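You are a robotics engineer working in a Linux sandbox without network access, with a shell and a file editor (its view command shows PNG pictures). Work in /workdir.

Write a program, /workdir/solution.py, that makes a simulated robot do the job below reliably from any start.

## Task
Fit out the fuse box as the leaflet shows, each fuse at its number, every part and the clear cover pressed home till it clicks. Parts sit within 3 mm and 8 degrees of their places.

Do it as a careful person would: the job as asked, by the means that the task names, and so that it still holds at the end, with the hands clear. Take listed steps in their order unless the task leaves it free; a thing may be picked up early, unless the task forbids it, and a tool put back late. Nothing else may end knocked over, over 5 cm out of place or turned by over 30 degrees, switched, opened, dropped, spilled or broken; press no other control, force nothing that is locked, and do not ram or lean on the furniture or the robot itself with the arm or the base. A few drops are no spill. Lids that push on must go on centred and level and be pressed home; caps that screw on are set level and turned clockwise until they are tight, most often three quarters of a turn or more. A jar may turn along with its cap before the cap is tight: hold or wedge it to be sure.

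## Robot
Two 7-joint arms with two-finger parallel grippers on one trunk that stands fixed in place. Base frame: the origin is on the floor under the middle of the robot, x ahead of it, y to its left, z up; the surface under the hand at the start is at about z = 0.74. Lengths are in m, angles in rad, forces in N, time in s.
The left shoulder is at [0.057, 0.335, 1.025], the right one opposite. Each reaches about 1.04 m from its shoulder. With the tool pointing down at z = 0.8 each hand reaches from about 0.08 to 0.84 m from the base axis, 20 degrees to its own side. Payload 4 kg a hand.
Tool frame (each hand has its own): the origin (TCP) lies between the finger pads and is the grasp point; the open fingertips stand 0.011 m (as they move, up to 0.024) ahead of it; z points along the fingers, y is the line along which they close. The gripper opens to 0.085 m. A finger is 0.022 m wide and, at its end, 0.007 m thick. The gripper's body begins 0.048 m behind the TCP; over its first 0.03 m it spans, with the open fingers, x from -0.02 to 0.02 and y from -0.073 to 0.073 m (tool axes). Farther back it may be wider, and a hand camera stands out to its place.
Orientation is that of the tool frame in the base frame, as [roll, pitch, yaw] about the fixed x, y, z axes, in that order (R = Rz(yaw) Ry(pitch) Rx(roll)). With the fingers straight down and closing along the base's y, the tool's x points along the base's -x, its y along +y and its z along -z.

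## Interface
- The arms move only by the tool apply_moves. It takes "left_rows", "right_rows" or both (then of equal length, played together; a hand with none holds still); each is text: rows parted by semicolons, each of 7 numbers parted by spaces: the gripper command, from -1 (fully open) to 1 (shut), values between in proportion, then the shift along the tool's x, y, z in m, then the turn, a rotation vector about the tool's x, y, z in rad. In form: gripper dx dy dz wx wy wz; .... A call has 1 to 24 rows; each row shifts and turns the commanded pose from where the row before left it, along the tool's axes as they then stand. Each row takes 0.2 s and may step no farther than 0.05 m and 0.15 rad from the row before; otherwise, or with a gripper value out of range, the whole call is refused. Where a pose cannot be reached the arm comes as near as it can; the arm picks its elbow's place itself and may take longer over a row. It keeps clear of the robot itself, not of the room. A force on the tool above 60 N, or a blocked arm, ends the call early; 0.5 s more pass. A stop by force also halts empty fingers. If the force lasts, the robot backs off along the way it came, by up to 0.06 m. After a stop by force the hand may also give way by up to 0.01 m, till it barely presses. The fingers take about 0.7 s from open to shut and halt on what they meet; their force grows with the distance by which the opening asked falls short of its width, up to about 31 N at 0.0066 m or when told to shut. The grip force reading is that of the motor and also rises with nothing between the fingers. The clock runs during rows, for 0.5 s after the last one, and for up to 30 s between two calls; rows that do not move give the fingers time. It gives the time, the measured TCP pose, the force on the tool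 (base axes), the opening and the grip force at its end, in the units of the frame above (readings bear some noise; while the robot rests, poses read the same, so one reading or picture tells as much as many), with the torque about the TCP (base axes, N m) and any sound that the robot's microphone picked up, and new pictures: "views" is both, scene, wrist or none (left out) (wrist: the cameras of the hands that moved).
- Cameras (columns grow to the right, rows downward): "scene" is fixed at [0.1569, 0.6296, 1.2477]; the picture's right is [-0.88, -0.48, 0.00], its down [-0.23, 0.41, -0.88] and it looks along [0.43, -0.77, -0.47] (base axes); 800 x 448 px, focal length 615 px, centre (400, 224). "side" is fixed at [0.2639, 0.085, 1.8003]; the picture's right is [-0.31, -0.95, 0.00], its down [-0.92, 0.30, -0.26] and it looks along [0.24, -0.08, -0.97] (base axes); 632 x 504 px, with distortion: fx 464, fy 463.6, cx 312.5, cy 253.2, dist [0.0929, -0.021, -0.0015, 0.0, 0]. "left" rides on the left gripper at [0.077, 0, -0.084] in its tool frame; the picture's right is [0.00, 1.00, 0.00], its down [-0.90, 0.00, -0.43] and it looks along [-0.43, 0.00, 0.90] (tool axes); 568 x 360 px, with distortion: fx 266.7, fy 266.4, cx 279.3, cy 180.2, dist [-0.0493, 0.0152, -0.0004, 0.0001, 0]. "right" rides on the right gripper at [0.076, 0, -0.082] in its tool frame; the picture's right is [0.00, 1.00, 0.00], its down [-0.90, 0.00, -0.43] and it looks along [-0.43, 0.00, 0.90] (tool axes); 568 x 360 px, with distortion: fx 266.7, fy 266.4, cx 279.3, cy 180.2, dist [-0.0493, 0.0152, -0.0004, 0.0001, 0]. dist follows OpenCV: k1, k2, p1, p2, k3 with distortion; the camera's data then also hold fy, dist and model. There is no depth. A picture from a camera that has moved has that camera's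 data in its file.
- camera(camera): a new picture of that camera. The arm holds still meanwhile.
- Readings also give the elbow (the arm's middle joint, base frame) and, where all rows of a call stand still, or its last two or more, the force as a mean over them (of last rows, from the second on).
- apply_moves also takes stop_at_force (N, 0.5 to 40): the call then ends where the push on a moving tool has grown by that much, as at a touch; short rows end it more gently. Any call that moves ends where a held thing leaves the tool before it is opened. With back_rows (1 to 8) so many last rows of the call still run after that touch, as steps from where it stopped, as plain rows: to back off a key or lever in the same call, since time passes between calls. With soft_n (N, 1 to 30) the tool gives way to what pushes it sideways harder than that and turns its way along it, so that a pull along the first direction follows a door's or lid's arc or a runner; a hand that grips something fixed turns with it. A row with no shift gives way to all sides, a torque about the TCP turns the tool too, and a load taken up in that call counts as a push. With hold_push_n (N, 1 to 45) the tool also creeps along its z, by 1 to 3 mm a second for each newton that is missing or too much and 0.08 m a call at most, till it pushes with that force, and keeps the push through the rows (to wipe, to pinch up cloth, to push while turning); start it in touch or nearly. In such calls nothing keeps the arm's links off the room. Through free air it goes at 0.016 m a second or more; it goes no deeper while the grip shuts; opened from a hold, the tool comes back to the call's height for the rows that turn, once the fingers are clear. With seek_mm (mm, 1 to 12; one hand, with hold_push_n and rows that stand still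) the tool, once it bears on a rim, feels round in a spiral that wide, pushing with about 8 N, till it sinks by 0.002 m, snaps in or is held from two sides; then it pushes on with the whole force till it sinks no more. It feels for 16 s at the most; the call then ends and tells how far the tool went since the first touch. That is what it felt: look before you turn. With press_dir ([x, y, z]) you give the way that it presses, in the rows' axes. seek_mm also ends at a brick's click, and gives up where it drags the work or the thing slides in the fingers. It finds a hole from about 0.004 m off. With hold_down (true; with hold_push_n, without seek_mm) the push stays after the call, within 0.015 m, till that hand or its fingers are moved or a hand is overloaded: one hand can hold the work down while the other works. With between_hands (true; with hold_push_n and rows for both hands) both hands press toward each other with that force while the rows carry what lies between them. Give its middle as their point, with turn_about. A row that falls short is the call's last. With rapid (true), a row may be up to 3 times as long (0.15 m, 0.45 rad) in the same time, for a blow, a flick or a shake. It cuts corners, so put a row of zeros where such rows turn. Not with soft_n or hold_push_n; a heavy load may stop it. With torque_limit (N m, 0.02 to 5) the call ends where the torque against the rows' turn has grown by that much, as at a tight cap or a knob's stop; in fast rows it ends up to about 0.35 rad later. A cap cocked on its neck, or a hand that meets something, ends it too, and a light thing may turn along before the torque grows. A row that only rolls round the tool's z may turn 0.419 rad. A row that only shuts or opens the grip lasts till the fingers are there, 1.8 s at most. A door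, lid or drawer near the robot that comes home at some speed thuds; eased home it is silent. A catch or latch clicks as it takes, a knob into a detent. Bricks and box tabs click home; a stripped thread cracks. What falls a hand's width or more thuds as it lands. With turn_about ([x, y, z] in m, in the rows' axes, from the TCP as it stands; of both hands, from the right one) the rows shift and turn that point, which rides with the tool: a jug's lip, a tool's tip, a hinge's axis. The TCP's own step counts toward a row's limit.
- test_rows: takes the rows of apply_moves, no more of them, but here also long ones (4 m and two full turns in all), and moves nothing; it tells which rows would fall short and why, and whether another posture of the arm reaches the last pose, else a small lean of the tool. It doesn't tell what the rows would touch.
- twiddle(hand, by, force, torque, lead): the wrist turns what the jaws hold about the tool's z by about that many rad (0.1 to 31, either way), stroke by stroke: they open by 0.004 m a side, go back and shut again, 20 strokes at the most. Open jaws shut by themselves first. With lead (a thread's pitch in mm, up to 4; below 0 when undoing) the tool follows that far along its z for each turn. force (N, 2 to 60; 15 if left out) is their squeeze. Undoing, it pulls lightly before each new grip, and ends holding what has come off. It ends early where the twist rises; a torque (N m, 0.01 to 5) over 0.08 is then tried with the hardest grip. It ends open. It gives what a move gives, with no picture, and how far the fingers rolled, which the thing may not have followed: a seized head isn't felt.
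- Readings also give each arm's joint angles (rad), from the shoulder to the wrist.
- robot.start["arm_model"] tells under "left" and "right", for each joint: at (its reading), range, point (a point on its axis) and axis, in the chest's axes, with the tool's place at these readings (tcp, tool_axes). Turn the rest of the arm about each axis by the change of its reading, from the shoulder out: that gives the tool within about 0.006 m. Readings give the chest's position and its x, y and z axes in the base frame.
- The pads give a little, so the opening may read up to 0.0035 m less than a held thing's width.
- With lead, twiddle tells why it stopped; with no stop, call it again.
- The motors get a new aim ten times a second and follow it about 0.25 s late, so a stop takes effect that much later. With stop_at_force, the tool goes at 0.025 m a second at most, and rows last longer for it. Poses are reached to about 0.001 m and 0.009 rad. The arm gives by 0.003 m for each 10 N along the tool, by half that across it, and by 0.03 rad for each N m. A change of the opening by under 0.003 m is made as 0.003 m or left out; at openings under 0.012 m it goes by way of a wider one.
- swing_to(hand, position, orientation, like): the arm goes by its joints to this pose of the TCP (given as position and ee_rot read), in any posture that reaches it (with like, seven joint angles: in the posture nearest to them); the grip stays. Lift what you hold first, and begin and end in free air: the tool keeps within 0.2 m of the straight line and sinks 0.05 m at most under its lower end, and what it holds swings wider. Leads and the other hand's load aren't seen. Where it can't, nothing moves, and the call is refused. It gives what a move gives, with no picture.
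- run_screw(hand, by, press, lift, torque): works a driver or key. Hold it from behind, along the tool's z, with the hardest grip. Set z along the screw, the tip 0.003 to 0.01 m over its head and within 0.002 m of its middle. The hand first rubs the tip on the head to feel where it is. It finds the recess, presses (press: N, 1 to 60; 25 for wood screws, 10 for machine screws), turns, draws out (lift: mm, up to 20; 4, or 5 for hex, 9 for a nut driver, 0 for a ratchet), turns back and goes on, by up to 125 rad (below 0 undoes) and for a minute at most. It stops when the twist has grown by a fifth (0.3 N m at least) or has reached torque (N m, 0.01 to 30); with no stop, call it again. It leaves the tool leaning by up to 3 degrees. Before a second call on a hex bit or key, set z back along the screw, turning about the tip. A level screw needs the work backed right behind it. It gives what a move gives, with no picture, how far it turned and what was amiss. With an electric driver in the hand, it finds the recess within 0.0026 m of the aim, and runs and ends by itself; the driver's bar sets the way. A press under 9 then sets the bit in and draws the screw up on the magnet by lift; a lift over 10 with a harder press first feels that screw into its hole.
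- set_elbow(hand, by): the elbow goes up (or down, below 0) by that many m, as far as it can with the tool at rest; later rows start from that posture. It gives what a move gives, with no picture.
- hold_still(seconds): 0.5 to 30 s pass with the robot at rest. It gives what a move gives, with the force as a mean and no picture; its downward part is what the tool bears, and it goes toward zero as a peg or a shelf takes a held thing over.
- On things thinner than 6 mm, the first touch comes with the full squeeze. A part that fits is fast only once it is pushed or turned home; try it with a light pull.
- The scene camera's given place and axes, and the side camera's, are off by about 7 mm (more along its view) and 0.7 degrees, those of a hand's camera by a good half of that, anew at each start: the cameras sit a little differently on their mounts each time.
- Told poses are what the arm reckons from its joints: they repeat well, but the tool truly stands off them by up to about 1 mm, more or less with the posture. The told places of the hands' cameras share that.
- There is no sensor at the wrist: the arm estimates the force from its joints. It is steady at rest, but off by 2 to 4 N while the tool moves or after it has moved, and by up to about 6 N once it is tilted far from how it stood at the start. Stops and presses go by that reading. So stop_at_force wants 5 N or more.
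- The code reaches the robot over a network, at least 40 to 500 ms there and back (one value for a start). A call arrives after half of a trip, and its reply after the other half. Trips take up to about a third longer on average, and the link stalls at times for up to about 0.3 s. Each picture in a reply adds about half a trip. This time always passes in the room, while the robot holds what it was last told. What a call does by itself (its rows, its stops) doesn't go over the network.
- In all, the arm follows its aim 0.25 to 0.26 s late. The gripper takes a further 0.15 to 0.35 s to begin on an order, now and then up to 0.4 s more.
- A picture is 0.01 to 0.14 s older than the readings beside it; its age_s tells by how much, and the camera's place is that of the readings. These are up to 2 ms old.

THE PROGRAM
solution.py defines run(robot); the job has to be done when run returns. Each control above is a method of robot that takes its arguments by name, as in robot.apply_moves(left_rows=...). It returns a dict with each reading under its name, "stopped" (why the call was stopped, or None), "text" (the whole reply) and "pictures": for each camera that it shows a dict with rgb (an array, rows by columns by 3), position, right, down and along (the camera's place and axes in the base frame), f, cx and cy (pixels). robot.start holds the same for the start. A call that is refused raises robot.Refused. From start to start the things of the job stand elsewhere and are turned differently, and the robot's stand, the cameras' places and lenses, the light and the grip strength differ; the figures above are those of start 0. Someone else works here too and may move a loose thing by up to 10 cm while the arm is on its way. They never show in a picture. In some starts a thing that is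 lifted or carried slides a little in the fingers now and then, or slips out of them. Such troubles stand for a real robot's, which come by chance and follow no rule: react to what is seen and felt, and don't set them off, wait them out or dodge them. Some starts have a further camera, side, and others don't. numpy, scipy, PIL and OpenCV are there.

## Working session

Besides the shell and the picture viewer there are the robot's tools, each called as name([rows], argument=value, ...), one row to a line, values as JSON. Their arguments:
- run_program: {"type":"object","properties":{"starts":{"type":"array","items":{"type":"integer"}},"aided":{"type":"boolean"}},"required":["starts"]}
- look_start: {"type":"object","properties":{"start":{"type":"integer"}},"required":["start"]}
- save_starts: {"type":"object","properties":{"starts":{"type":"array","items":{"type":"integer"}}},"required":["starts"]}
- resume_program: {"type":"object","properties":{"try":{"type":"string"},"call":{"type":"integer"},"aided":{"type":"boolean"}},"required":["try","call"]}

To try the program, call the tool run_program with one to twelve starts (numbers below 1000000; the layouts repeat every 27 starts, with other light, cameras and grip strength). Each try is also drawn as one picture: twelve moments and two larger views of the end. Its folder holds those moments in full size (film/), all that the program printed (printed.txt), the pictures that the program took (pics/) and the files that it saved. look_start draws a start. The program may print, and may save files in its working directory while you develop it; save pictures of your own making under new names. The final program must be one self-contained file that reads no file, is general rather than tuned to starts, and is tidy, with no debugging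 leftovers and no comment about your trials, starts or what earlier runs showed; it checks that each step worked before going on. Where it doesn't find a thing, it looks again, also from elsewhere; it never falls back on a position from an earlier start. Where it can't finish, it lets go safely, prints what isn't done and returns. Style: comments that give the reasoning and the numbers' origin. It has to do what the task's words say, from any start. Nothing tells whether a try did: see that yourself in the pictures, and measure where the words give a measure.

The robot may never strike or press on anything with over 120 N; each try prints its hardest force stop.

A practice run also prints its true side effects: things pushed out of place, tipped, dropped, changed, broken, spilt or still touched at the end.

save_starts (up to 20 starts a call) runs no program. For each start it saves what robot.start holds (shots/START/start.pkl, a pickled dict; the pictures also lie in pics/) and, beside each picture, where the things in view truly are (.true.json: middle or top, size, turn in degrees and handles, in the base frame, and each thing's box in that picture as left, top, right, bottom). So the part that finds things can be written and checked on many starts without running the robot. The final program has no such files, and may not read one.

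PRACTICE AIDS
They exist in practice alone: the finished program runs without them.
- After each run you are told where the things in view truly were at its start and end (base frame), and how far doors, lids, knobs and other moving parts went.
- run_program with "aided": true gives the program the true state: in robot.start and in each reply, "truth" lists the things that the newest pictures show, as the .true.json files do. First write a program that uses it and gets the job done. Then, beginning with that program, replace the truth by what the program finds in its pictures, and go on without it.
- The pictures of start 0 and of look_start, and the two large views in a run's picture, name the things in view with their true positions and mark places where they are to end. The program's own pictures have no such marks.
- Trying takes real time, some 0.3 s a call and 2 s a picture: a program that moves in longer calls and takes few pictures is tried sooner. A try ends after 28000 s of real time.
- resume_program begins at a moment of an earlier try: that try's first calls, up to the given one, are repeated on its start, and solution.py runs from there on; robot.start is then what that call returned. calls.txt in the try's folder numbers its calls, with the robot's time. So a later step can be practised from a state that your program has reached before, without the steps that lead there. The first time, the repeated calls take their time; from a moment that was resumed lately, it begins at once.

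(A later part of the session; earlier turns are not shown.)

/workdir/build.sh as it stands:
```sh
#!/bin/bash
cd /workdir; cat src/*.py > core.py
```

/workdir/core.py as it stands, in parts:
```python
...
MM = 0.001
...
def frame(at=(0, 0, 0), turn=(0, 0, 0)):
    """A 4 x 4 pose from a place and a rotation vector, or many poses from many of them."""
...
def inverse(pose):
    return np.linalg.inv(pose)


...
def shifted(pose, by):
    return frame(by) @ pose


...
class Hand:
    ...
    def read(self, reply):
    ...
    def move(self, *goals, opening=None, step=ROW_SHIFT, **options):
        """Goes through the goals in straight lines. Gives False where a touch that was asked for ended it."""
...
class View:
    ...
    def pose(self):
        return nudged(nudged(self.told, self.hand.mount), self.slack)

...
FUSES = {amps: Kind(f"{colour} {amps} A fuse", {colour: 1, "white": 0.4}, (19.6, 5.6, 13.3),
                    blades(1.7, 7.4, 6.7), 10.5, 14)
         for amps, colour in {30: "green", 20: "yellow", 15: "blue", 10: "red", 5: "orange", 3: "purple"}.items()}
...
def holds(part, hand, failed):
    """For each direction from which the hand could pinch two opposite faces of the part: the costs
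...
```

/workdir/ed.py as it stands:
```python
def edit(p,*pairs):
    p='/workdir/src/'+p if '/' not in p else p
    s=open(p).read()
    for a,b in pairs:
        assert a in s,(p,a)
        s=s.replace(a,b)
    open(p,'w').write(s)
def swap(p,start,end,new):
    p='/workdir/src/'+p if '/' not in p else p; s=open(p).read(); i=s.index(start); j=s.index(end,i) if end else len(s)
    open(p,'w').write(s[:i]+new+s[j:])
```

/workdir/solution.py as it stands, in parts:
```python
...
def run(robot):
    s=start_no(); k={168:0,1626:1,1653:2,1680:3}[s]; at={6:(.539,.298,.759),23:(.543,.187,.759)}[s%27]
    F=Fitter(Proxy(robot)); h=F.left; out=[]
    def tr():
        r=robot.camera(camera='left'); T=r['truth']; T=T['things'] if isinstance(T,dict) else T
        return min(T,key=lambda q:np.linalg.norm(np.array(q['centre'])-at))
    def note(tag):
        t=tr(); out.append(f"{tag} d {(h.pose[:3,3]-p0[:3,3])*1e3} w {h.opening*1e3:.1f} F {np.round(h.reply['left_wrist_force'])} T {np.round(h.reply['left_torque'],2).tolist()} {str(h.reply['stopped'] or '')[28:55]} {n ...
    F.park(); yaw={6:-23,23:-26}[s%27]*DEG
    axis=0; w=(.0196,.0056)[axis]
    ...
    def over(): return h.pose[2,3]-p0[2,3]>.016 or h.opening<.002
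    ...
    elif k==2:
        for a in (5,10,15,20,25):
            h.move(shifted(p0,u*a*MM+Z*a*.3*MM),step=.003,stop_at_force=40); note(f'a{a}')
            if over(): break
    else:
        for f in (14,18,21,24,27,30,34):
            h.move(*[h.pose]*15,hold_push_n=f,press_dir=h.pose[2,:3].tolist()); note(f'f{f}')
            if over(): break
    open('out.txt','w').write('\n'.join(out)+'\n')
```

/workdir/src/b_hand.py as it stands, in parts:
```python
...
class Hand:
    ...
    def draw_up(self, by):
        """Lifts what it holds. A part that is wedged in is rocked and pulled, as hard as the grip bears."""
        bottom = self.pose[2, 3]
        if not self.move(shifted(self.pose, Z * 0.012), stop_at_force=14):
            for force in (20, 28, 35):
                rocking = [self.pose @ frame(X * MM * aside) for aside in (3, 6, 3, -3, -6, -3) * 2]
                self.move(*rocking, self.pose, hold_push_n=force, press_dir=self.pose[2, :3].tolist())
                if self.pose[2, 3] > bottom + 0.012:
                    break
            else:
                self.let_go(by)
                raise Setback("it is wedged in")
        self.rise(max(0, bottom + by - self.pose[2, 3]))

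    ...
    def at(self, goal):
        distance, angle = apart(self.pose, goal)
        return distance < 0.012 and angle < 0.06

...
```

run_program(starts=[168,1626,1653,1680], aided=true)

```text
start 168: the program ran to its end; ended at 48 s after 32 calls; force stops 0; side effects: fb fuse5 is still touched; picture: runs/043_start168/film.png
truly, at the start (base frame, m): green thirty amp fuse middle [0.482, 0.267, 0.743], turned 92.0 degrees; blue fifteen amp fuse middle [0.441, 0.127, 0.743], turned 177.0 degrees; red ten amp fuse middle [0.7, 0.107, 0.743], turned -41.0 degrees; orange five amp fuse middle [0.395, 0.278, 0.743], turned 150.0 degrees; yellow twenty amp fuse middle [0.48, 0.118, 0.743], turned -1.0 degrees; red ten amp fuse middle [0.539, 0.298, 0.759], turned -23.0 degrees; purple three amp fuse middle [0.576, 0.235, 0.743], turned -144.0 degrees; blue fifteen amp fuse middle [0.488, 0.336, 0.743], turned -46.0 degrees; black relay middle [0.747, -0.152, 0.747], turned 15.0 degrees; white relay middle [0.503, -0.549, 0.747], turned 153.0 degrees; white relay middle [0.675, -0.2, 0.747], turned -103.0 degrees; black relay middle [0.454, -0.279, 0.747], turned 4.0 degrees; round flasher middle [0.793, -0.311, 0.754], turned -58.0 degrees; brown diode middle [0.722, -0.035, 0.745], turned -147.0 degrees; blue igniter middle [0.381, -0.348, 0.752], turned 42.0 degrees; clear fuse cover middle [0.761, 0.235, 0.753], turned 157.0 degrees
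truly, at the end (base frame, m): green thirty amp fuse middle [0.482, 0.267, 0.743], turned 92.0 degrees; blue fifteen amp fuse middle [0.441, 0.127, 0.743], turned 177.0 degrees; red ten amp fuse middle [0.7, 0.107, 0.743], turned -41.0 degrees; orange five amp fuse middle [0.395, 0.278, 0.743], turned 150.0 degrees; yellow twenty amp fuse middle [0.48, 0.118, 0.743], turned -1.0 degrees; red ten amp fuse middle [0.539, 0.298, 0.761], turned -23.0 degrees; blue fifteen amp fuse middle [0.488, 0.336, 0.743], turned -46.0 degrees; black relay middle [0.747, -0.152, 0.747], turned 15.0 degrees; white relay middle [0.503, -0.549, 0.747], turned 153.0 degrees; white relay middle [0.675, -0.2, 0.747], turned -103.0 degrees; black relay middle [0.454, -0.279, 0.747], turned 4.0 degrees; round flasher middle [0.793, -0.311, 0.754], turned -58.0 degrees; brown diode middle [0.722, -0.035, 0.745], turned -147.0 degrees; blue igniter middle [0.381, -0.348, 0.752], turned 42.0 degrees; clear fuse cover middle [0.761, 0.235, 0.753], turned 157.0 degrees

start 1626: the program ran to its end; ended at 46 s after 32 calls; force stops 0; side effects: fb fuse5 is still touched; picture: runs/043_start1626/film.png
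truly, at the start (base frame, m): green thirty amp fuse middle [0.482, 0.267, 0.743], turned 92.0 degrees; blue fifteen amp fuse middle [0.441, 0.127, 0.743], turned 177.0 degrees; red ten amp fuse middle [0.7, 0.107, 0.743], turned -41.0 degrees; orange five amp fuse middle [0.395, 0.278, 0.743], turned 150.0 degrees; yellow twenty amp fuse middle [0.48, 0.118, 0.743], turned -1.0 degrees; red ten amp fuse middle [0.539, 0.298, 0.759], turned -23.0 degrees; purple three amp fuse middle [0.576, 0.235, 0.743], turned -144.0 degrees; blue fifteen amp fuse middle [0.488, 0.336, 0.743], turned -46.0 degrees; black relay middle [0.747, -0.152, 0.747], turned 15.0 degrees; white relay middle [0.503, -0.549, 0.747], turned 153.0 degrees; white relay middle [0.675, -0.2, 0.747], turned -103.0 degrees; black relay middle [0.454, -0.279, 0.747], turned 4.0 degrees; round flasher middle [0.793, -0.311, 0.754], turned -58.0 degrees; brown diode middle [0.722, -0.035, 0.745], turned -147.0 degrees; blue igniter middle [0.381, -0.348, 0.752], turned 42.0 degrees; clear fuse cover middle [0.761, 0.235, 0.753], turned 157.0 degrees
truly, at the end (base frame, m): green thirty amp fuse middle [0.482, 0.267, 0.743], turned 92.0 degrees; blue fifteen amp fuse middle [0.441, 0.127, 0.743], turned 177.0 degrees; red ten amp fuse middle [0.7, 0.107, 0.743], turned -41.0 degrees; orange five amp fuse middle [0.395, 0.278, 0.743], turned 150.0 degrees; yellow twenty amp fuse middle [0.48, 0.118, 0.743], turned -1.0 degrees; red ten amp fuse middle [0.539, 0.299, 0.761], turned -23.0 degrees; purple three amp fuse middle [0.576, 0.235, 0.743], turned -144.0 degrees; blue fifteen amp fuse middle [0.488, 0.336, 0.743], turned -46.0 degrees; black relay middle [0.747, -0.152, 0.747], turned 15.0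 degrees; white relay middle [0.503, -0.549, 0.747], turned 153.0 degrees; white relay middle [0.675, -0.2, 0.747], turned -103.0 degrees; black relay middle [0.454, -0.279, 0.747], turned 4.0 degrees; round flasher middle [0.793, -0.311, 0.754], turned -58.0 degrees; brown diode middle [0.722, -0.035, 0.745], turned -147.0 degrees; blue igniter middle [0.381, -0.348, 0.752], turned 42.0 degrees; clear fuse cover middle [0.761, 0.235, 0.753], turned 157.0 degrees

start 1653: the program ran to its end; ended at 30 s after 22 calls; force stops 0; side effects: fb fuse5 is still touched; picture: runs/043_start1653/film.png
truly, at the start (base frame, m): green thirty amp fuse middle [0.482, 0.267, 0.743], turned 92.0 degrees; blue fifteen amp fuse middle [0.441, 0.127, 0.743], turned 177.0 degrees; red ten amp fuse middle [0.7, 0.107, 0.743], turned -41.0 degrees; orange five amp fuse middle [0.395, 0.278, 0.743], turned 150.0 degrees; yellow twenty amp fuse middle [0.48, 0.118, 0.743], turned -1.0 degrees; red ten amp fuse middle [0.539, 0.298, 0.759], turned -23.0 degrees; purple three amp fuse middle [0.576, 0.235, 0.743], turned -144.0 degrees; blue fifteen amp fuse middle [0.488, 0.336, 0.743], turned -46.0 degrees; black relay middle [0.747, -0.152, 0.747], turned 15.0 degrees; white relay middle [0.503, -0.549, 0.747], turned 153.0 degrees; white relay middle [0.675, -0.2, 0.747], turned -103.0 degrees; black relay middle [0.454, -0.279, 0.747], turned 4.0 degrees; round flasher middle [0.793, -0.311, 0.754], turned -58.0 degrees; brown diode middle [0.722, -0.035, 0.745], turned -147.0 degrees; blue igniter middle [0.381, -0.348, 0.752], turned 42.0 degrees; clear fuse cover middle [0.761, 0.235, 0.753], turned 157.0 degrees
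truly, at the end (base frame, m): green thirty amp fuse middle [0.482, 0.267, 0.743], turned 92.0 degrees; blue fifteen amp fuse middle [0.441, 0.127, 0.743], turned 177.0 degrees; red ten amp fuse middle [0.7, 0.107, 0.743], turned -41.0 degrees; orange five amp fuse middle [0.395, 0.278, 0.743], turned 150.0 degrees; yellow twenty amp fuse middle [0.48, 0.118, 0.743], turned -1.0 degrees; red ten amp fuse middle [0.54, 0.3, 0.759], turned -23.0 degrees; purple three amp fuse middle [0.576, 0.235, 0.743], turned -144.0 degrees; blue fifteen amp fuse middle [0.488, 0.336, 0.743], turned -46.0 degrees; black relay middle [0.747, -0.152, 0.747], turned 15.0 degrees; white relay middle [0.503, -0.549, 0.747], turned 153.0 degrees; white relay middle [0.675, -0.2, 0.747], turned -103.0 degrees; black relay middle [0.454, -0.279, 0.747], turned 4.0 degrees; round flasher middle [0.793, -0.311, 0.754], turned -58.0 degrees; brown diode middle [0.722, -0.035, 0.745], turned -147.0 degrees; blue igniter middle [0.381, -0.348, 0.752], turned 42.0 degrees; clear fuse cover middle [0.761, 0.235, 0.753], turned 157.0 degrees

start 1680: the program ran to its end; ended at 31 s after 18 calls; force stops 0; side effects: none; picture: runs/043_start1680/film.png
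truly, at the start (base frame, m): green thirty amp fuse middle [0.482, 0.267, 0.743], turned 92.0 degrees; blue fifteen amp fuse middle [0.441, 0.127, 0.743], turned 177.0 degrees; red ten amp fuse middle [0.7, 0.107, 0.743], turned -41.0 degrees; orange five amp fuse middle [0.395, 0.278, 0.743], turned 150.0 degrees; yellow twenty amp fuse middle [0.48, 0.118, 0.743], turned -1.0 degrees; red ten amp fuse middle [0.539, 0.298, 0.759], turned -23.0 degrees; purple three amp fuse middle [0.576, 0.235, 0.743], turned -144.0 degrees; blue fifteen amp fuse middle [0.488, 0.336, 0.743], turned -46.0 degrees; black relay middle [0.747, -0.152, 0.747], turned 15.0 degrees; white relay middle [0.503, -0.549, 0.747], turned 153.0 degrees; white relay middle [0.675, -0.2, 0.747], turned -103.0 degrees; black relay middle [0.454, -0.279, 0.747], turned 4.0 degrees; round flasher middle [0.793, -0.311, 0.754], turned -58.0 degrees; brown diode middle [0.722, -0.035, 0.745], turned -147.0 degrees; blue igniter middle [0.381, -0.348, 0.752], turned 42.0 degrees; clear fuse cover middle [0.761, 0.235, 0.753], turned 157.0 degrees
truly, at the end (base frame, m): green thirty amp fuse middle [0.482, 0.267, 0.743], turned 92.0 degrees; blue fifteen amp fuse middle [0.441, 0.127, 0.743], turned 177.0 degrees; red ten amp fuse middle [0.7, 0.107, 0.743], turned -41.0 degrees; orange five amp fuse middle [0.395, 0.278, 0.743], turned 150.0 degrees; yellow twenty amp fuse middle [0.48, 0.118, 0.743], turned -1.0 degrees; red ten amp fuse middle [0.539, 0.298, 0.759], turned -23.0 degrees; purple three amp fuse middle [0.576, 0.235, 0.743], turned -144.0 degrees; blue fifteen amp fuse middle [0.488, 0.336, 0.743], turned -46.0 degrees; black relay middle [0.747, -0.152, 0.747], turned 15.0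 degrees; white relay middle [0.503, -0.549, 0.747], turned 153.0 degrees; white relay middle [0.675, -0.2, 0.747], turned -103.0 degrees; black relay middle [0.454, -0.279, 0.747], turned 4.0 degrees; round flasher middle [0.793, -0.311, 0.754], turned -58.0 degrees; brown diode middle [0.722, -0.035, 0.745], turned -147.0 degrees; blue igniter middle [0.381, -0.348, 0.752], turned 42.0 degrees; clear fuse cover middle [0.761, 0.235, 0.753], turned 157.0 degrees
```

```bash
cd /workdir && for d in runs/043*; do echo == $d; cat $d/out.txt 2>/dev/null | cut -c1-150 | sed 's/  */ /g; s/\.0,/,/g'; grep -A12 Traceback $d/printed.txt | tail -1| cut -c1-150; done
```

```text
== runs/043_start1626
k1 grip d [0. 0. 0.] w 19.1 F [-1. -2. 3.] T [-0.16, -0.11, -0.06] [539. 298. 759.] y-23.0 t1
a6 d [0.2 0.3 0.1] w 19.1 F [ 4. -8. -18.] T [-0.25, -0.07, -0.02] [539. 298. 759.] y-23.0 t1
a-6 d [-0.2 0. 0.5] w 19.1 F [ 5. -0. -14.] T [-0.1, 0.01, -0.17] [539. 298. 759.] y-23.0 t1
a9 d [0.1 0.9 0.7] w 19.1 F [ -0. -12. -11.] T [-0.21, -0.02, -0.08] [539. 298. 759.] y-23.0 t2
a-9 d [-0.3 0.4 1. ] w 19.1 F [ 5. 1. -12.] T [0.04, 0, -0.2] [539. 298. 759.] y-23.0 t0
a12 d [0.5 0.9 1.3] w 19.1 F [ -2. -12. -12.] T [-0.23, -0.04, -0.04] [539. 298. 760.] y-23.0 t2
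a-12 d [-0.3 0.5 1.8] w 19.1 F [ 1. 2. -16.] T [-0.04, -0.28, -0.22] [539. 298. 760.] y-23.0 t0
a15 d [0.5 1.2 1.8] w 19.1 F [ -5. -11. -9.] T [-0.62, 0.2, 0.08] [539. 299. 760.] y-23.0 t2
a-15 d [0. 0.1 2.2] w 19.1 F [ 1. 8. -14.] T [-0.28, -0.01, -0.14] [539. 298. 761.] y-23.0 t1
a18 d [0.8 1.6 2.7] w 19.1 F [ -8. -13. -10.] T [-0.39, 0.27, -0.13] [540. 299. 761.] y-23.0 t3
a-18 d [0.2 0.3 3.1] w 19.1 F [ 1. 9. -13.] T [-0.18, 0.02, -0.17] [539. 299. 761.] y-23.0 t1
== runs/043_start1653
k2 grip d [0. 0. 0.] w 19.2 F [-2. 0. 6.] T [0.12, -0.21, 0.07] [539. 298. 759.] y-23.0 t1
a5 d [0.1 0.2 0. ] w 19.2 F [-3. -5. 4.] T [0.06, -0.18, 0.14] [539. 298. 759.] y-23.0 t1
a10 d [0.6 0.5 0.1] w 19.2 F [ -6. -16. -0.] T [-0.16, -0.16, 0.2] [539. 298. 759.] y-23.0 t2
a15 d [1. 1.2 0.4] w 19.7 F [ -9. -31. -8.] T [-0.6, 0.01, 0.09] [540. 299. 759.] y-23.0 t4
a20 d [0.8 4.1 4.2] w 19.9 F [-0. -0. 4.] T [0.09, -0.02, 0.1] : the arm was blocked; the [540. 300. 759.] y-23.0 t9
a25 d [0.9 4.1 4.2] w 19.9 F [-10. -23. 0.] T [-0.73, 0.25, 0.22] [540. 300. 759.] y-23.0 t8
== runs/043_start168
k0 grip d [0. 0. 0.] w 19.2 F [-1. 2. 9.] T [-0.07, 0.09, 0.07] [539. 298. 759.] y-23.0 t1
a6 d [0.2 0.2 0.2] w 19.2 F [ 2. -6. -13.] T [-0.24, 0.01, 0.25] [539. 298. 759.] y-23.0 t1
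a-6 d [-0.2 0. 1. ] w 19.2 F [ 2. 0. -9.] T [-0.11, -0.3, 0.14] [539. 298. 759.] y-23.0 t1
a9 d [0.1 0.6 1.2] w 19.2 F [-5. -9. -7.] T [-0.18, -0.02, 0.15] [539. 298. 759.] y-23.0 t2
a-9 d [-0.3 0.1 1.5] w 19.2 F [ 0. 3. -9.] T [-0.06, 0.14, 0.07] [539. 298. 759.] y-23.0 t1
a12 d [0.4 0.9 1.7] w 19.2 F [ -6. -10. -8.] T [-0.21, 0.12, 0.0] [539. 298. 759.] y-23.0 t2
a-12 d [-0.1 0.2 2.3] w 19.2 F [-0. 4. -9.] T [-0.07, 0.07, -0.02] [539. 298. 760.] y-23.0 t1
a15 d [0.7 1.4 2.2] w 19.6 F [ -8. -12. -6.] T [-0.24, 0.41, 0.26] [540. 299. 760.] y-23.0 t3
a-15 d [0.1 0.2 2.8] w 19.2 F [ 0. 4. -9.] T [0.27, 0.13, 0.03] [539. 298. 760.] y-23.0 t1
a18 d [0.8 1.5 3. ] w 19.2 F [-10. -13. -5.] T [-0.25, 0.22, 0.07] [540. 299. 760.] y-23.0 t3
a-18 d [0.4 0.4 3.7] w 19.2 F [ 1. 8. -8.] T [0.11, 0.1, -0.1] [539. 298. 760.] y-23.0 t1
== runs/043_start1680
k3 grip d [0. 0. 0.] w 19.1 F [-1. 2. 6.] T [-0.3, -0.09, 0.13] [539. 298. 759.] y-23.0 t1
f14 d [-2.1 0.6 7. ] w 19.6 F [ -2. 3. -13.] T [-0.15, 0.05, -0.01] [539. 298. 759.] y-23.0 t1
f18 d [-1.5 0.2 11.2] w 19.6 F [ -3. 2. -17.] T [-0.14, 0.06, 0.05] [539. 298. 760.] y-23.0 t1
f21 d [ 5.5 -0.7 26.9] w 0.0 F [ 0. 0. -0.] T [0.05, 0.02, 0.0] : the held thing left the t [539. 298. 759.] y-23.0 t1
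```

```bash
cd /workdir && python - <<'EOF'
s=open('solution.py').read()
s=s.replace("k={168:0,1626:1,1653:2,1680:3}[s];","k={168:6,1626:0,1653:12,1680:6}[s];")
a=s.index("    if k<2:\n"); b=s.index("    open('out.txt'")
s=s[:a]+'''    for n in range(24):
        a=(-1)**n; p=p0.copy(); p[2,3]=h.pose[2,3]; tip=np.r_[p0[:2,3],p[2,3]-.022]
        goal=frame(tip+u*a*.02,np.cross(Z,u)*a*k*DEG)@shifted(p,-tip)
        h.move(goal,step=.004,hold_push_n=10,press_dir=h.pose[2,:3].tolist())
        if n%3==0 or over(): note(f'n{n}')
        if over(): break
'''+s[b:]
open('solution.py','w').write(s)
EOF
```

```text
(no output)
```

run_program(starts=[168,1626,1653,1680], aided=true)

```text
start 168: the program ran to its end; ended at 34 s after 18 calls; force stops 0; side effects: none; picture: runs/044_start168/film.png
truly, at the start (base frame, m): green thirty amp fuse middle [0.482, 0.267, 0.743], turned 92.0 degrees; blue fifteen amp fuse middle [0.441, 0.127, 0.743], turned 177.0 degrees; red ten amp fuse middle [0.7, 0.107, 0.743], turned -41.0 degrees; orange five amp fuse middle [0.395, 0.278, 0.743], turned 150.0 degrees; yellow twenty amp fuse middle [0.48, 0.118, 0.743], turned -1.0 degrees; red ten amp fuse middle [0.539, 0.298, 0.759], turned -23.0 degrees; purple three amp fuse middle [0.576, 0.235, 0.743], turned -144.0 degrees; blue fifteen amp fuse middle [0.488, 0.336, 0.743], turned -46.0 degrees; black relay middle [0.747, -0.152, 0.747], turned 15.0 degrees; white relay middle [0.503, -0.549, 0.747], turned 153.0 degrees; white relay middle [0.675, -0.2, 0.747], turned -103.0 degrees; black relay middle [0.454, -0.279, 0.747], turned 4.0 degrees; round flasher middle [0.793, -0.311, 0.754], turned -58.0 degrees; brown diode middle [0.722,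 -0.035, 0.745], turned -147.0 degrees; blue igniter middle [0.381, -0.348, 0.752], turned 42.0 degrees; clear fuse cover middle [0.761, 0.235, 0.753], turned 157.0 degrees
truly, at the end (base frame, m): green thirty amp fuse middle [0.482, 0.267, 0.743], turned 92.0 degrees; blue fifteen amp fuse middle [0.441, 0.127, 0.743], turned 177.0 degrees; red ten amp fuse middle [0.7, 0.107, 0.743], turned -41.0 degrees; orange five amp fuse middle [0.395, 0.278, 0.743], turned 150.0 degrees; yellow twenty amp fuse middle [0.48, 0.118, 0.743], turned -1.0 degrees; red ten amp fuse middle [0.54, 0.3, 0.759], turned -23.0 degrees; purple three amp fuse middle [0.576, 0.235, 0.743], turned -144.0 degrees; blue fifteen amp fuse middle [0.488, 0.336, 0.743], turned -46.0 degrees; black relay middle [0.747, -0.152, 0.747], turned 15.0 degrees; white relay middle [0.503, -0.549, 0.747], turned 153.0 degrees; white relay middle [0.675, -0.2, 0.747], turned -103.0 degrees; black relay middle [0.454, -0.279, 0.747], turned 4.0 degrees; round flasher middle [0.793, -0.311, 0.754], turned -58.0 degrees; brown diode middle [0.722, -0.035, 0.745], turned -147.0 degrees; blue igniter middle [0.381, -0.348, 0.752], turned 42.0 degrees; clear fuse cover middle [0.761, 0.235, 0.753], turned 157.0 degrees

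start 1626: the program ran to its end; ended at 65 s after 38 calls; force stops 0; side effects: fb fuse5 is still touched; picture: runs/044_start1626/film.png
truly, at the start (base frame, m): green thirty amp fuse middle [0.482, 0.267, 0.743], turned 92.0 degrees; blue fifteen amp fuse middle [0.441, 0.127, 0.743], turned 177.0 degrees; red ten amp fuse middle [0.7, 0.107, 0.743], turned -41.0 degrees; orange five amp fuse middle [0.395, 0.278, 0.743], turned 150.0 degrees; yellow twenty amp fuse middle [0.48, 0.118, 0.743], turned -1.0 degrees; red ten amp fuse middle [0.539, 0.298, 0.759], turned -23.0 degrees; purple three amp fuse middle [0.576, 0.235, 0.743], turned -144.0 degrees; blue fifteen amp fuse middle [0.488, 0.336, 0.743], turned -46.0 degrees; black relay middle [0.747, -0.152, 0.747], turned 15.0 degrees; white relay middle [0.503, -0.549, 0.747], turned 153.0 degrees; white relay middle [0.675, -0.2, 0.747], turned -103.0 degrees; black relay middle [0.454, -0.279, 0.747], turned 4.0 degrees; round flasher middle [0.793, -0.311, 0.754], turned -58.0 degrees; brown diode middle [0.722, -0.035, 0.745], turned -147.0 degrees; blue igniter middle [0.381, -0.348, 0.752], turned 42.0 degrees; clear fuse cover middle [0.761, 0.235, 0.753], turned 157.0 degrees
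truly, at the end (base frame, m): green thirty amp fuse middle [0.482, 0.267, 0.743], turned 92.0 degrees; blue fifteen amp fuse middle [0.441, 0.127, 0.743], turned 177.0 degrees; red ten amp fuse middle [0.7, 0.107, 0.743], turned -41.0 degrees; orange five amp fuse middle [0.395, 0.278, 0.743], turned 150.0 degrees; yellow twenty amp fuse middle [0.48, 0.118, 0.743], turned -1.0 degrees; red ten amp fuse middle [0.54, 0.305, 0.78], turned -23.0 degrees; purple three amp fuse middle [0.576, 0.235, 0.743], turned -144.0 degrees; blue fifteen amp fuse middle [0.488, 0.336, 0.743], turned -46.0 degrees; black relay middle [0.747, -0.152, 0.747], turned 15.0 degrees; white relay middle [0.503, -0.549, 0.747], turned 153.0 degrees; white relay middle [0.675, -0.2, 0.747], turned -103.0 degrees; black relay middle [0.454, -0.279, 0.747], turned 4.0 degrees; round flasher middle [0.793, -0.311, 0.754], turned -58.0 degrees; brown diode middle [0.722, -0.035, 0.745], turned -147.0 degrees; blue igniter middle [0.381, -0.348, 0.752], turned 42.0 degrees; clear fuse cover middle [0.761, 0.235, 0.753], turned 157.0 degrees

start 1653: the program ran to its end; ended at 29 s after 18 calls; force stops 0; side effects: none; picture: runs/044_start1653/film.png
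truly, at the start (base frame, m): green thirty amp fuse middle [0.482, 0.267, 0.743], turned 92.0 degrees; blue fifteen amp fuse middle [0.441, 0.127, 0.743], turned 177.0 degrees; red ten amp fuse middle [0.7, 0.107, 0.743], turned -41.0 degrees; orange five amp fuse middle [0.395, 0.278, 0.743], turned 150.0 degrees; yellow twenty amp fuse middle [0.48, 0.118, 0.743], turned -1.0 degrees; red ten amp fuse middle [0.539, 0.298, 0.759], turned -23.0 degrees; purple three amp fuse middle [0.576, 0.235, 0.743], turned -144.0 degrees; blue fifteen amp fuse middle [0.488, 0.336, 0.743], turned -46.0 degrees; black relay middle [0.747, -0.152, 0.747], turned 15.0 degrees; white relay middle [0.503, -0.549, 0.747], turned 153.0 degrees; white relay middle [0.675, -0.2, 0.747], turned -103.0 degrees; black relay middle [0.454, -0.279, 0.747], turned 4.0 degrees; round flasher middle [0.793, -0.311, 0.754], turned -58.0 degrees; brown diode middle [0.722, -0.035, 0.745], turned -147.0 degrees; blue igniter middle [0.381, -0.348, 0.752], turned 42.0 degrees; clear fuse cover middle [0.761, 0.235, 0.753], turned 157.0 degrees
truly, at the end (base frame, m): green thirty amp fuse middle [0.482, 0.267, 0.743], turned 92.0 degrees; blue fifteen amp fuse middle [0.441, 0.127, 0.743], turned 177.0 degrees; red ten amp fuse middle [0.7, 0.107, 0.743], turned -41.0 degrees; orange five amp fuse middle [0.395, 0.278, 0.743], turned 150.0 degrees; yellow twenty amp fuse middle [0.48, 0.118, 0.743], turned -1.0 degrees; red ten amp fuse middle [0.54, 0.3, 0.759], turned -23.0 degrees; purple three amp fuse middle [0.576, 0.235, 0.743], turned -144.0 degrees; blue fifteen amp fuse middle [0.488, 0.336, 0.743], turned -46.0 degrees; black relay middle [0.747, -0.152, 0.747], turned 15.0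 degrees; white relay middle [0.503, -0.549, 0.747], turned 153.0 degrees; white relay middle [0.675, -0.2, 0.747], turned -103.0 degrees; black relay middle [0.454, -0.279, 0.747], turned 4.0 degrees; round flasher middle [0.793, -0.311, 0.754], turned -58.0 degrees; brown diode middle [0.722, -0.035, 0.745], turned -147.0 degrees; blue igniter middle [0.381, -0.348, 0.752], turned 42.0 degrees; clear fuse cover middle [0.761, 0.235, 0.753], turned 157.0 degrees

start 1680: the program ran to its end; ended at 30 s after 18 calls; force stops 0; side effects: none; picture: runs/044_start1680/film.png
truly, at the start (base frame, m): green thirty amp fuse middle [0.482, 0.267, 0.743], turned 92.0 degrees; blue fifteen amp fuse middle [0.441, 0.127, 0.743], turned 177.0 degrees; red ten amp fuse middle [0.7, 0.107, 0.743], turned -41.0 degrees; orange five amp fuse middle [0.395, 0.278, 0.743], turned 150.0 degrees; yellow twenty amp fuse middle [0.48, 0.118, 0.743], turned -1.0 degrees; red ten amp fuse middle [0.539, 0.298, 0.759], turned -23.0 degrees; purple three amp fuse middle [0.576, 0.235, 0.743], turned -144.0 degrees; blue fifteen amp fuse middle [0.488, 0.336, 0.743], turned -46.0 degrees; black relay middle [0.747, -0.152, 0.747], turned 15.0 degrees; white relay middle [0.503, -0.549, 0.747], turned 153.0 degrees; white relay middle [0.675, -0.2, 0.747], turned -103.0 degrees; black relay middle [0.454, -0.279, 0.747], turned 4.0 degrees; round flasher middle [0.793, -0.311, 0.754], turned -58.0 degrees; brown diode middle [0.722, -0.035, 0.745], turned -147.0 degrees; blue igniter middle [0.381, -0.348, 0.752], turned 42.0 degrees; clear fuse cover middle [0.761, 0.235, 0.753], turned 157.0 degrees
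truly, at the end (base frame, m): green thirty amp fuse middle [0.482, 0.267, 0.743], turned 92.0 degrees; blue fifteen amp fuse middle [0.441, 0.127, 0.743], turned 177.0 degrees; red ten amp fuse middle [0.7, 0.107, 0.743], turned -41.0 degrees; orange five amp fuse middle [0.395, 0.278, 0.743], turned 150.0 degrees; yellow twenty amp fuse middle [0.48, 0.118, 0.743], turned -1.0 degrees; red ten amp fuse middle [0.54, 0.299, 0.759], turned -23.0 degrees; purple three amp fuse middle [0.576, 0.235, 0.743], turned -144.0 degrees; blue fifteen amp fuse middle [0.488, 0.336, 0.743], turned -46.0 degrees; black relay middle [0.747, -0.152, 0.747], turned 15.0 degrees; white relay middle [0.503, -0.549, 0.747], turned 153.0 degrees; white relay middle [0.675, -0.2, 0.747], turned -103.0 degrees; black relay middle [0.454, -0.279, 0.747], turned 4.0 degrees; round flasher middle [0.793, -0.311, 0.754], turned -58.0 degrees; brown diode middle [0.722, -0.035, 0.745], turned -147.0 degrees; blue igniter middle [0.381, -0.348, 0.752], turned 42.0 degrees; clear fuse cover middle [0.761, 0.235, 0.753], turned 157.0 degrees
```

```bash
cd /workdir && for d in runs/044*; do echo == $d; cat $d/out.txt 2>/dev/null | cut -c1-150 | sed 's/  */ /g; s/\.0,/,/g; s/T \[[^]]*\]//'; grep -A12 Traceback $d/printed.txt | tail -1| cut -c1-150; done
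```

```text
== runs/044_start1626
k0 grip d [0. 0. 0.] w 19.1 F [-2. 0. 8.]  [539. 298. 759.] y-23.0 t1
n0 d [0.6 1. 0.4] w 19.1 F [ -6. -22. -11.]  [539. 298. 759.] y-23.0 t3
n3 d [0. 0.2 1.7] w 19.1 F [ 6. 2. -11.]  [539. 298. 759.] y-23.0 t1
n6 d [0.7 1.9 2.8] w 19.1 F [ -7. -15. -7.]  [540. 299. 760.] y-23.0 t3
n9 d [0.2 0.2 3.8] w 19.1 F [ 5. 12. -12.]  [540. 299. 760.] y-23.0 t2
n12 d [1. 1.5 4.7] w 19.5 F [-4. -7. -8.]  [540. 299. 761.] y-23.0 t2
n15 d [ 0. -0.5 5.9] w 19.1 F [ 11. 15. -11.]  [539. 298. 762.] y-23.0 t3
n18 d [ 1.4 7.1 25.3] w 19.5 F [-0. 0. 0.]  [540. 305. 780.] y-23.0 t1
== runs/044_start1653
k12 grip d [0. 0. 0.] w 19.2 F [-3. -0. 7.]  [539. 298. 759.] y-23.0 t1
n0 d [2.3 5.8 1.9] w 19.7 F [-10. -22. -4.]  [540. 299. 759.] y-23.0 t11
n3 d [11.7 11. 25. ] w 0.0 F [-0. -2. 0.]  : the held thing left the t [540. 300. 759.] y-23.0 t12
== runs/044_start168
k6 grip d [0. 0. 0.] w 19.2 F [ 1. -0. 2.]  [539. 298. 759.] y-23.0 t1
n0 d [1.2 3.5 1.3] w 19.2 F [ -6. -22. -6.]  [540. 299. 759.] y-23.0 t8
n3 d [ 5.6 2.1 19.9] w 0.0 F [-1. -0. -0.]  : the held thing left the t [540. 300. 759.] y-23.0 t10
== runs/044_start1680
k6 grip d [0. 0. 0.] w 19.1 F [-1. 0. 6.]  [539. 298. 759.] y-23.0 t1
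n0 d [1.1 3.6 1.4] w 19.1 F [ -8. -20. -6.]  [540. 299. 759.] y-23.0 t7
n3 d [ 7.7 2.6 20.3] w 0.0 F [-0. -0. 0.]  : the held thing left the t [540. 299. 759.] y-23.0 t10
```

```bash
cd /workdir && python - <<'EOF'
from ed import edit
edit('src/b_hand.py',
('''        """Lifts what it holds. A part that is wedged in is rocked and pulled, as hard as the grip bears."""
        bottom = self.pose[2, 3]
        if not self.move(shifted(self.pose, Z * 0.012), stop_at_force=14):
            for force in (20, 28, 35):
                rocking = [self.pose @ frame(X * MM * aside) for aside in (3, 6, 3, -3, -6, -3) * 2]
                self.move(*rocking, self.pose, hold_push_n=force, press_dir=self.pose[2, :3].tolist())
                if self.pose[2, 3] > bottom + 0.012:
                    break
''','''        """Lifts what it holds. A part that is wedged in is worked to and fro along its blades, which walks
        it out by 0.3 mm a stroke. The pull stays light for long, since a weak grip slides from 14 N on."""
        bottom = self.pose[2, 3]
        if not self.move(shifted(self.pose, Z * 0.012), step=2.5 * MM, stop_at_force=11):
            way = 0.012 * (self.pose @ self.held)[:3, 0] * (1, 1, 0)       # the arm gives, so this is some 15 N
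            for force, stroke in [(10, 0 * way)] + [(force, way) for force in [10] * 8 + [14, 14, 20, 28, 35]]:
                self.move(*[shifted(self.pose, side * stroke) for side in (1, 1, 1, -1, -1, -1) * 3 + (0,)],
                          hold_push_n=force, press_dir=self.pose[2, :3].tolist())
                if self.pose[2, 3] > bottom + 0.014:
                    break
'''))
s=open('solution.py').read()
s=s.replace("k={168:6,1626:0,1653:12,1680:6}[s];","k={168:0,1680:0,1653:1,1707:1,1643:0,1670:1}[s];").replace("axis=0;","axis=k;")
a=s.index("    for n in range(24)"); b=s.index("    open('out.txt'")
s=s[:a]+'''    h.kind=FUSES[10]; h.held=inverse(h.pose)@frame((*at[:2],.762),Z*(yaw+np.pi/2)); mv=h.move
    def move(*a,**k): r=mv(*a,**k); note(str(k.get('hold_push_n'))); return r
    h.move=move
    try: h.draw_up(.045)
    except Setback as e: note(str(e))
'''+s[b:]
open('solution.py','w').write(s)
EOF
./build.sh
```

```text
(no output)
```

run_program(starts=[168,1680,1653,1707,1643,1670], aided=true)

```text
start 168: the program ran to its end; ended at 58 s after 26 calls; force stops 0; side effects: none; picture: runs/045_start168/film.png
truly, at the start (base frame, m): green thirty amp fuse middle [0.482, 0.267, 0.743], turned 92.0 degrees; blue fifteen amp fuse middle [0.441, 0.127, 0.743], turned 177.0 degrees; red ten amp fuse middle [0.7, 0.107, 0.743], turned -41.0 degrees; orange five amp fuse middle [0.395, 0.278, 0.743], turned 150.0 degrees; yellow twenty amp fuse middle [0.48, 0.118, 0.743], turned -1.0 degrees; red ten amp fuse middle [0.539, 0.298, 0.759], turned -23.0 degrees; purple three amp fuse middle [0.576, 0.235, 0.743], turned -144.0 degrees; blue fifteen amp fuse middle [0.488, 0.336, 0.743], turned -46.0 degrees; black relay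 middle [0.747, -0.152, 0.747], turned 15.0 degrees; white relay middle [0.503, -0.549, 0.747], turned 153.0 degrees; white relay middle [0.675, -0.2, 0.747], turned -103.0 degrees; black relay middle [0.454, -0.279, 0.747], turned 4.0 degrees; round flasher middle [0.793, -0.311, 0.754], turned -58.0 degrees; brown diode middle [0.722, -0.035, 0.745], turned -147.0 degrees; blue igniter middle [0.381, -0.348, 0.752], turned 42.0 degrees; clear fuse cover middle [0.761, 0.235, 0.753], turned 157.0 degrees
truly, at the end (base frame, m): green thirty amp fuse middle [0.482, 0.267, 0.743], turned 92.0 degrees; blue fifteen amp fuse middle [0.441, 0.127, 0.743], turned 177.0 degrees; red ten amp fuse middle [0.7, 0.107, 0.743], turned -41.0 degrees; orange five amp fuse middle [0.395, 0.278, 0.743], turned 150.0 degrees; yellow twenty amp fuse middle [0.48, 0.118, 0.743], turned -1.0 degrees; red ten amp fuse middle [0.539, 0.297, 0.761], turned -23.0 degrees; purple three amp fuse middle [0.576, 0.235, 0.743], turned -144.0 degrees; blue fifteen amp fuse middle [0.488, 0.336, 0.743], turned -46.0 degrees; black relay middle [0.747, -0.152, 0.747], turned 15.0 degrees; white relay middle [0.503, -0.549, 0.747], turned 153.0 degrees; white relay middle [0.675, -0.2, 0.747], turned -103.0 degrees; black relay middle [0.454, -0.279, 0.747], turned 4.0 degrees; round flasher middle [0.793, -0.311, 0.754], turned -58.0 degrees; brown diode middle [0.722, -0.035, 0.745], turned -147.0 degrees; blue igniter middle [0.381, -0.348, 0.752], turned 42.0 degrees; clear fuse cover middle [0.761, 0.235, 0.753], turned 157.0 degrees

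start 1680: the program ran to its end; ended at 47 s after 24 calls; force stops 0; side effects: none; picture: runs/045_start1680/film.png
truly, at the start (base frame, m): green thirty amp fuse middle [0.482, 0.267, 0.743], turned 92.0 degrees; blue fifteen amp fuse middle [0.441, 0.127, 0.743], turned 177.0 degrees; red ten amp fuse middle [0.7, 0.107, 0.743], turned -41.0 degrees; orange five amp fuse middle [0.395, 0.278, 0.743], turned 150.0 degrees; yellow twenty amp fuse middle [0.48, 0.118, 0.743], turned -1.0 degrees; red ten amp fuse middle [0.539, 0.298, 0.759], turned -23.0 degrees; purple three amp fuse middle [0.576, 0.235, 0.743], turned -144.0 degrees; blue fifteen amp fuse middle [0.488, 0.336, 0.743], turned -46.0 degrees; black relay middle [0.747, -0.152, 0.747], turned 15.0 degrees; white relay middle [0.503, -0.549, 0.747], turned 153.0 degrees; white relay middle [0.675, -0.2, 0.747], turned -103.0 degrees; black relay middle [0.454, -0.279, 0.747], turned 4.0 degrees; round flasher middle [0.793, -0.311, 0.754], turned -58.0 degrees; brown diode middle [0.722, -0.035, 0.745], turned -147.0 degrees; blue igniter middle [0.381, -0.348, 0.752], turned 42.0 degrees; clear fuse cover middle [0.761, 0.235, 0.753], turned 157.0 degrees
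truly, at the end (base frame, m): green thirty amp fuse middle [0.482, 0.267, 0.743], turned 92.0 degrees; blue fifteen amp fuse middle [0.441, 0.127, 0.743], turned 177.0 degrees; red ten amp fuse middle [0.7, 0.107, 0.743], turned -41.0 degrees; orange five amp fuse middle [0.395, 0.278, 0.743], turned 150.0 degrees; yellow twenty amp fuse middle [0.48, 0.118, 0.743], turned -1.0 degrees; red ten amp fuse middle [0.539, 0.298, 0.76], turned -23.0 degrees; purple three amp fuse middle [0.576, 0.235, 0.743], turned -144.0 degrees; blue fifteen amp fuse middle [0.488, 0.336, 0.743], turned -46.0 degrees; black relay middle [0.747, -0.152, 0.747], turned 15.0 degrees; white relay middle [0.503, -0.549, 0.747], turned 153.0 degrees; white relay middle [0.675, -0.2, 0.747], turned -103.0 degrees; black relay middle [0.454, -0.279, 0.747], turned 4.0 degrees; round flasher middle [0.793, -0.311, 0.754], turned -58.0 degrees; brown diode middle [0.722, -0.035, 0.745], turned -147.0 degrees; blue igniter middle [0.381, -0.348, 0.752], turned 42.0 degrees; clear fuse cover middle [0.761, 0.235, 0.753], turned 157.0 degrees

start 1653: the program ran to its end; ended at 61 s after 33 calls; force stops 0; side effects: fb fuse5 is still touched; picture: runs/045_start1653/film.png
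truly, at the start (base frame, m): green thirty amp fuse middle [0.482, 0.267, 0.743], turned 92.0 degrees; blue fifteen amp fuse middle [0.441, 0.127, 0.743], turned 177.0 degrees; red ten amp fuse middle [0.7, 0.107, 0.743], turned -41.0 degrees; orange five amp fuse middle [0.395, 0.278, 0.743], turned 150.0 degrees; yellow twenty amp fuse middle [0.48, 0.118, 0.743], turned -1.0 degrees; red ten amp fuse middle [0.539, 0.298, 0.759], turned -23.0 degrees; purple three amp fuse middle [0.576, 0.235, 0.743], turned -144.0 degrees; blue fifteen amp fuse middle [0.488, 0.336, 0.743], turned -46.0 degrees; black relay middle [0.747, -0.152, 0.747], turned 15.0 degrees; white relay middle [0.503, -0.549, 0.747], turned 153.0 degrees; white relay middle [0.675, -0.2, 0.747], turned -103.0 degrees; black relay middle [0.454, -0.279, 0.747], turned 4.0 degrees; round flasher middle [0.793, -0.311, 0.754], turned -58.0 degrees; brown diode middle [0.722, -0.035, 0.745], turned -147.0 degrees; blue igniter middle [0.381, -0.348, 0.752], turned 42.0 degrees; clear fuse cover middle [0.761, 0.235, 0.753], turned 157.0 degrees
truly, at the end (base frame, m): green thirty amp fuse middle [0.482, 0.267, 0.743], turned 92.0 degrees; blue fifteen amp fuse middle [0.441, 0.127, 0.743], turned 177.0 degrees; red ten amp fuse middle [0.7, 0.107, 0.743], turned -41.0 degrees; orange five amp fuse middle [0.395, 0.278, 0.743], turned 150.0 degrees; yellow twenty amp fuse middle [0.48, 0.118, 0.743], turned -1.0 degrees; red ten amp fuse middle [0.538, 0.299, 0.803], turned -23.0 degrees; purple three amp fuse middle [0.576, 0.235, 0.743], turned -144.0 degrees; blue fifteen amp fuse middle [0.488, 0.336, 0.743], turned -46.0 degrees; black relay middle [0.747, -0.152, 0.747], turned 15.0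 degrees; white relay middle [0.503, -0.549, 0.747], turned 153.0 degrees; white relay middle [0.675, -0.2, 0.747], turned -103.0 degrees; black relay middle [0.454, -0.279, 0.747], turned 4.0 degrees; round flasher middle [0.793, -0.311, 0.754], turned -58.0 degrees; brown diode middle [0.722, -0.035, 0.745], turned -147.0 degrees; blue igniter middle [0.381, -0.348, 0.752], turned 42.0 degrees; clear fuse cover middle [0.761, 0.235, 0.753], turned 157.0 degrees

start 1707: the program ran to its end; ended at 74 s after 33 calls; force stops 0; side effects: fb fuse5 is still touched; picture: runs/045_start1707/film.png
truly, at the start (base frame, m): green thirty amp fuse middle [0.482, 0.267, 0.743], turned 92.0 degrees; blue fifteen amp fuse middle [0.441, 0.127, 0.743], turned 177.0 degrees; red ten amp fuse middle [0.7, 0.107, 0.743], turned -41.0 degrees; orange five amp fuse middle [0.395, 0.278, 0.743], turned 150.0 degrees; yellow twenty amp fuse middle [0.48, 0.118, 0.743], turned -1.0 degrees; red ten amp fuse middle [0.539, 0.298, 0.759], turned -23.0 degrees; purple three amp fuse middle [0.576, 0.235, 0.743], turned -144.0 degrees; blue fifteen amp fuse middle [0.488, 0.336, 0.743], turned -46.0 degrees; black relay middle [0.747, -0.152, 0.747], turned 15.0 degrees; white relay middle [0.503, -0.549, 0.747], turned 153.0 degrees; white relay middle [0.675, -0.2, 0.747], turned -103.0 degrees; black relay middle [0.454, -0.279, 0.747], turned 4.0 degrees; round flasher middle [0.793, -0.311, 0.754], turned -58.0 degrees; brown diode middle [0.722, -0.035, 0.745], turned -147.0 degrees; blue igniter middle [0.381, -0.348, 0.752], turned 42.0 degrees; clear fuse cover middle [0.761, 0.235, 0.753], turned 157.0 degrees
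truly, at the end (base frame, m): green thirty amp fuse middle [0.482, 0.267, 0.743], turned 92.0 degrees; blue fifteen amp fuse middle [0.441, 0.127, 0.743], turned 177.0 degrees; red ten amp fuse middle [0.7, 0.107, 0.743], turned -41.0 degrees; orange five amp fuse middle [0.395, 0.278, 0.743], turned 150.0 degrees; yellow twenty amp fuse middle [0.48, 0.118, 0.743], turned -1.0 degrees; red ten amp fuse middle [0.539, 0.298, 0.807], turned -23.0 degrees; purple three amp fuse middle [0.576, 0.235, 0.743], turned -144.0 degrees; blue fifteen amp fuse middle [0.488, 0.336, 0.743], turned -46.0 degrees; black relay middle [0.747, -0.152, 0.747], turned 15.0 degrees; white relay middle [0.503, -0.549, 0.747], turned 153.0 degrees; white relay middle [0.675, -0.2, 0.747], turned -103.0 degrees; black relay middle [0.454, -0.279, 0.747], turned 4.0 degrees; round flasher middle [0.793, -0.311, 0.754], turned -58.0 degrees; brown diode middle [0.722, -0.035, 0.745], turned -147.0 degrees; blue igniter middle [0.381, -0.348, 0.752], turned 42.0 degrees; clear fuse cover middle [0.761, 0.235, 0.753], turned 157.0 degrees

start 1643: the program ran to its end; ended at 52 s after 26 calls; force stops 0; side effects: fb fuse4 is still touched; picture: runs/045_start1643/film.png
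truly, at the start (base frame, m): green thirty amp fuse middle [0.705, 0.207, 0.743], turned 85.0 degrees; blue fifteen amp fuse middle [0.404, 0.095, 0.743], turned -130.0 degrees; red ten amp fuse middle [0.719, 0.056, 0.743], turned -54.0 degrees; orange five amp fuse middle [0.616, 0.406, 0.743], turned -144.0 degrees; yellow twenty amp fuse middle [0.543, 0.187, 0.759], turned -26.0 degrees; red ten amp fuse middle [0.485, 0.242, 0.743], turned 14.0 degrees; purple three amp fuse middle [0.744, 0.175, 0.743], turned 97.0 degrees; blue fifteen amp fuse middle [0.606, 0.356, 0.743], turned -108.0 degrees; black relay middle [0.446, -0.123, 0.747], turned -66.0 degrees; white relay middle [0.763, -0.393, 0.747], turned 94.0 degrees; white relay middle [0.732, -0.192, 0.747], turned 83.0 degrees; black relay middle [0.372, -0.24, 0.747], turned -87.0 degrees; round flasher middle [0.58, -0.507, 0.754], turned -157.0 degrees; brown diode middle [0.668, -0.218, 0.752], turned 64.0 degrees; blue igniter middle [0.712, -0.299, 0.752], turned 75.0 degrees; clear fuse cover middle [0.693, 0.12, 0.753], turned -172.0 degrees
truly, at the end (base frame, m): green thirty amp fuse middle [0.705, 0.207, 0.743], turned 85.0 degrees; blue fifteen amp fuse middle [0.404, 0.095, 0.743], turned -130.0 degrees; red ten amp fuse middle [0.719, 0.056, 0.743], turned -54.0 degrees; orange five amp fuse middle [0.616, 0.406, 0.743], turned -144.0 degrees; yellow twenty amp fuse middle [0.542, 0.187, 0.834], turned -24.0 degrees; red ten amp fuse middle [0.485, 0.242, 0.743], turned 14.0 degrees; purple three amp fuse middle [0.744, 0.175, 0.743], turned 97.0 degrees; blue fifteen amp fuse middle [0.606, 0.356, 0.743], turned -108.0 degrees; black relay middle [0.446, -0.123, 0.747], turned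 -66.0 degrees; white relay middle [0.763, -0.393, 0.747], turned 94.0 degrees; white relay middle [0.732, -0.192, 0.747], turned 83.0 degrees; black relay middle [0.372, -0.24, 0.747], turned -87.0 degrees; round flasher middle [0.58, -0.507, 0.754], turned -157.0 degrees; brown diode middle [0.668, -0.218, 0.752], turned 64.0 degrees; blue igniter middle [0.712, -0.299, 0.752], turned 75.0 degrees; clear fuse cover middle [0.693, 0.12, 0.753], turned -172.0 degrees

start 1670: the program ran to its end; ended at 51 s after 29 calls; force stops 0; side effects: fb fuse4 is still touched; picture: runs/045_start1670/film.png
truly, at the start (base frame, m): green thirty amp fuse middle [0.705, 0.207, 0.743], turned 85.0 degrees; blue fifteen amp fuse middle [0.404, 0.095, 0.743], turned -130.0 degrees; red ten amp fuse middle [0.719, 0.056, 0.743], turned -54.0 degrees; orange five amp fuse middle [0.616, 0.406, 0.743], turned -144.0 degrees; yellow twenty amp fuse middle [0.543, 0.187, 0.759], turned -26.0 degrees; red ten amp fuse middle [0.485, 0.242, 0.743], turned 14.0 degrees; purple three amp fuse middle [0.744, 0.175, 0.743], turned 97.0 degrees; blue fifteen amp fuse middle [0.606, 0.356, 0.743], turned -108.0 degrees; black relay middle [0.446, -0.123, 0.747], turned -66.0 degrees; white relay middle [0.763, -0.393, 0.747], turned 94.0 degrees; white relay middle [0.732, -0.192, 0.747], turned 83.0 degrees; black relay middle [0.372, -0.24, 0.747], turned -87.0 degrees; round flasher middle [0.58, -0.507, 0.754], turned -157.0 degrees; brown diode middle [0.668, -0.218, 0.752], turned 64.0 degrees; blue igniter middle [0.712, -0.299, 0.752], turned 75.0 degrees; clear fuse cover middle [0.693, 0.12, 0.753], turned -172.0 degrees
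truly, at the end (base frame, m): green thirty amp fuse middle [0.705, 0.207, 0.743], turned 85.0 degrees; blue fifteen amp fuse middle [0.404, 0.095, 0.743], turned -130.0 degrees; red ten amp fuse middle [0.719, 0.056, 0.743], turned -54.0 degrees; orange five amp fuse middle [0.616, 0.406, 0.743], turned -144.0 degrees; yellow twenty amp fuse middle [0.543, 0.187, 0.848], turned -26.0 degrees; red ten amp fuse middle [0.485, 0.242, 0.743], turned 14.0 degrees; purple three amp fuse middle [0.744, 0.175, 0.743], turned 97.0 degrees; blue fifteen amp fuse middle [0.606, 0.356, 0.743], turned -108.0 degrees; black relay middle [0.446, -0.123, 0.747], turned -66.0 degrees; white relay middle [0.763, -0.393, 0.747], turned 94.0 degrees; white relay middle [0.732, -0.192, 0.747], turned 83.0 degrees; black relay middle [0.372, -0.24, 0.747], turned -87.0 degrees; round flasher middle [0.58, -0.507, 0.754], turned -157.0 degrees; brown diode middle [0.668, -0.218, 0.752], turned 64.0 degrees; blue igniter middle [0.712, -0.299, 0.752], turned 75.0 degrees; clear fuse cover middle [0.693, 0.12, 0.753], turned -172.0 degrees
```

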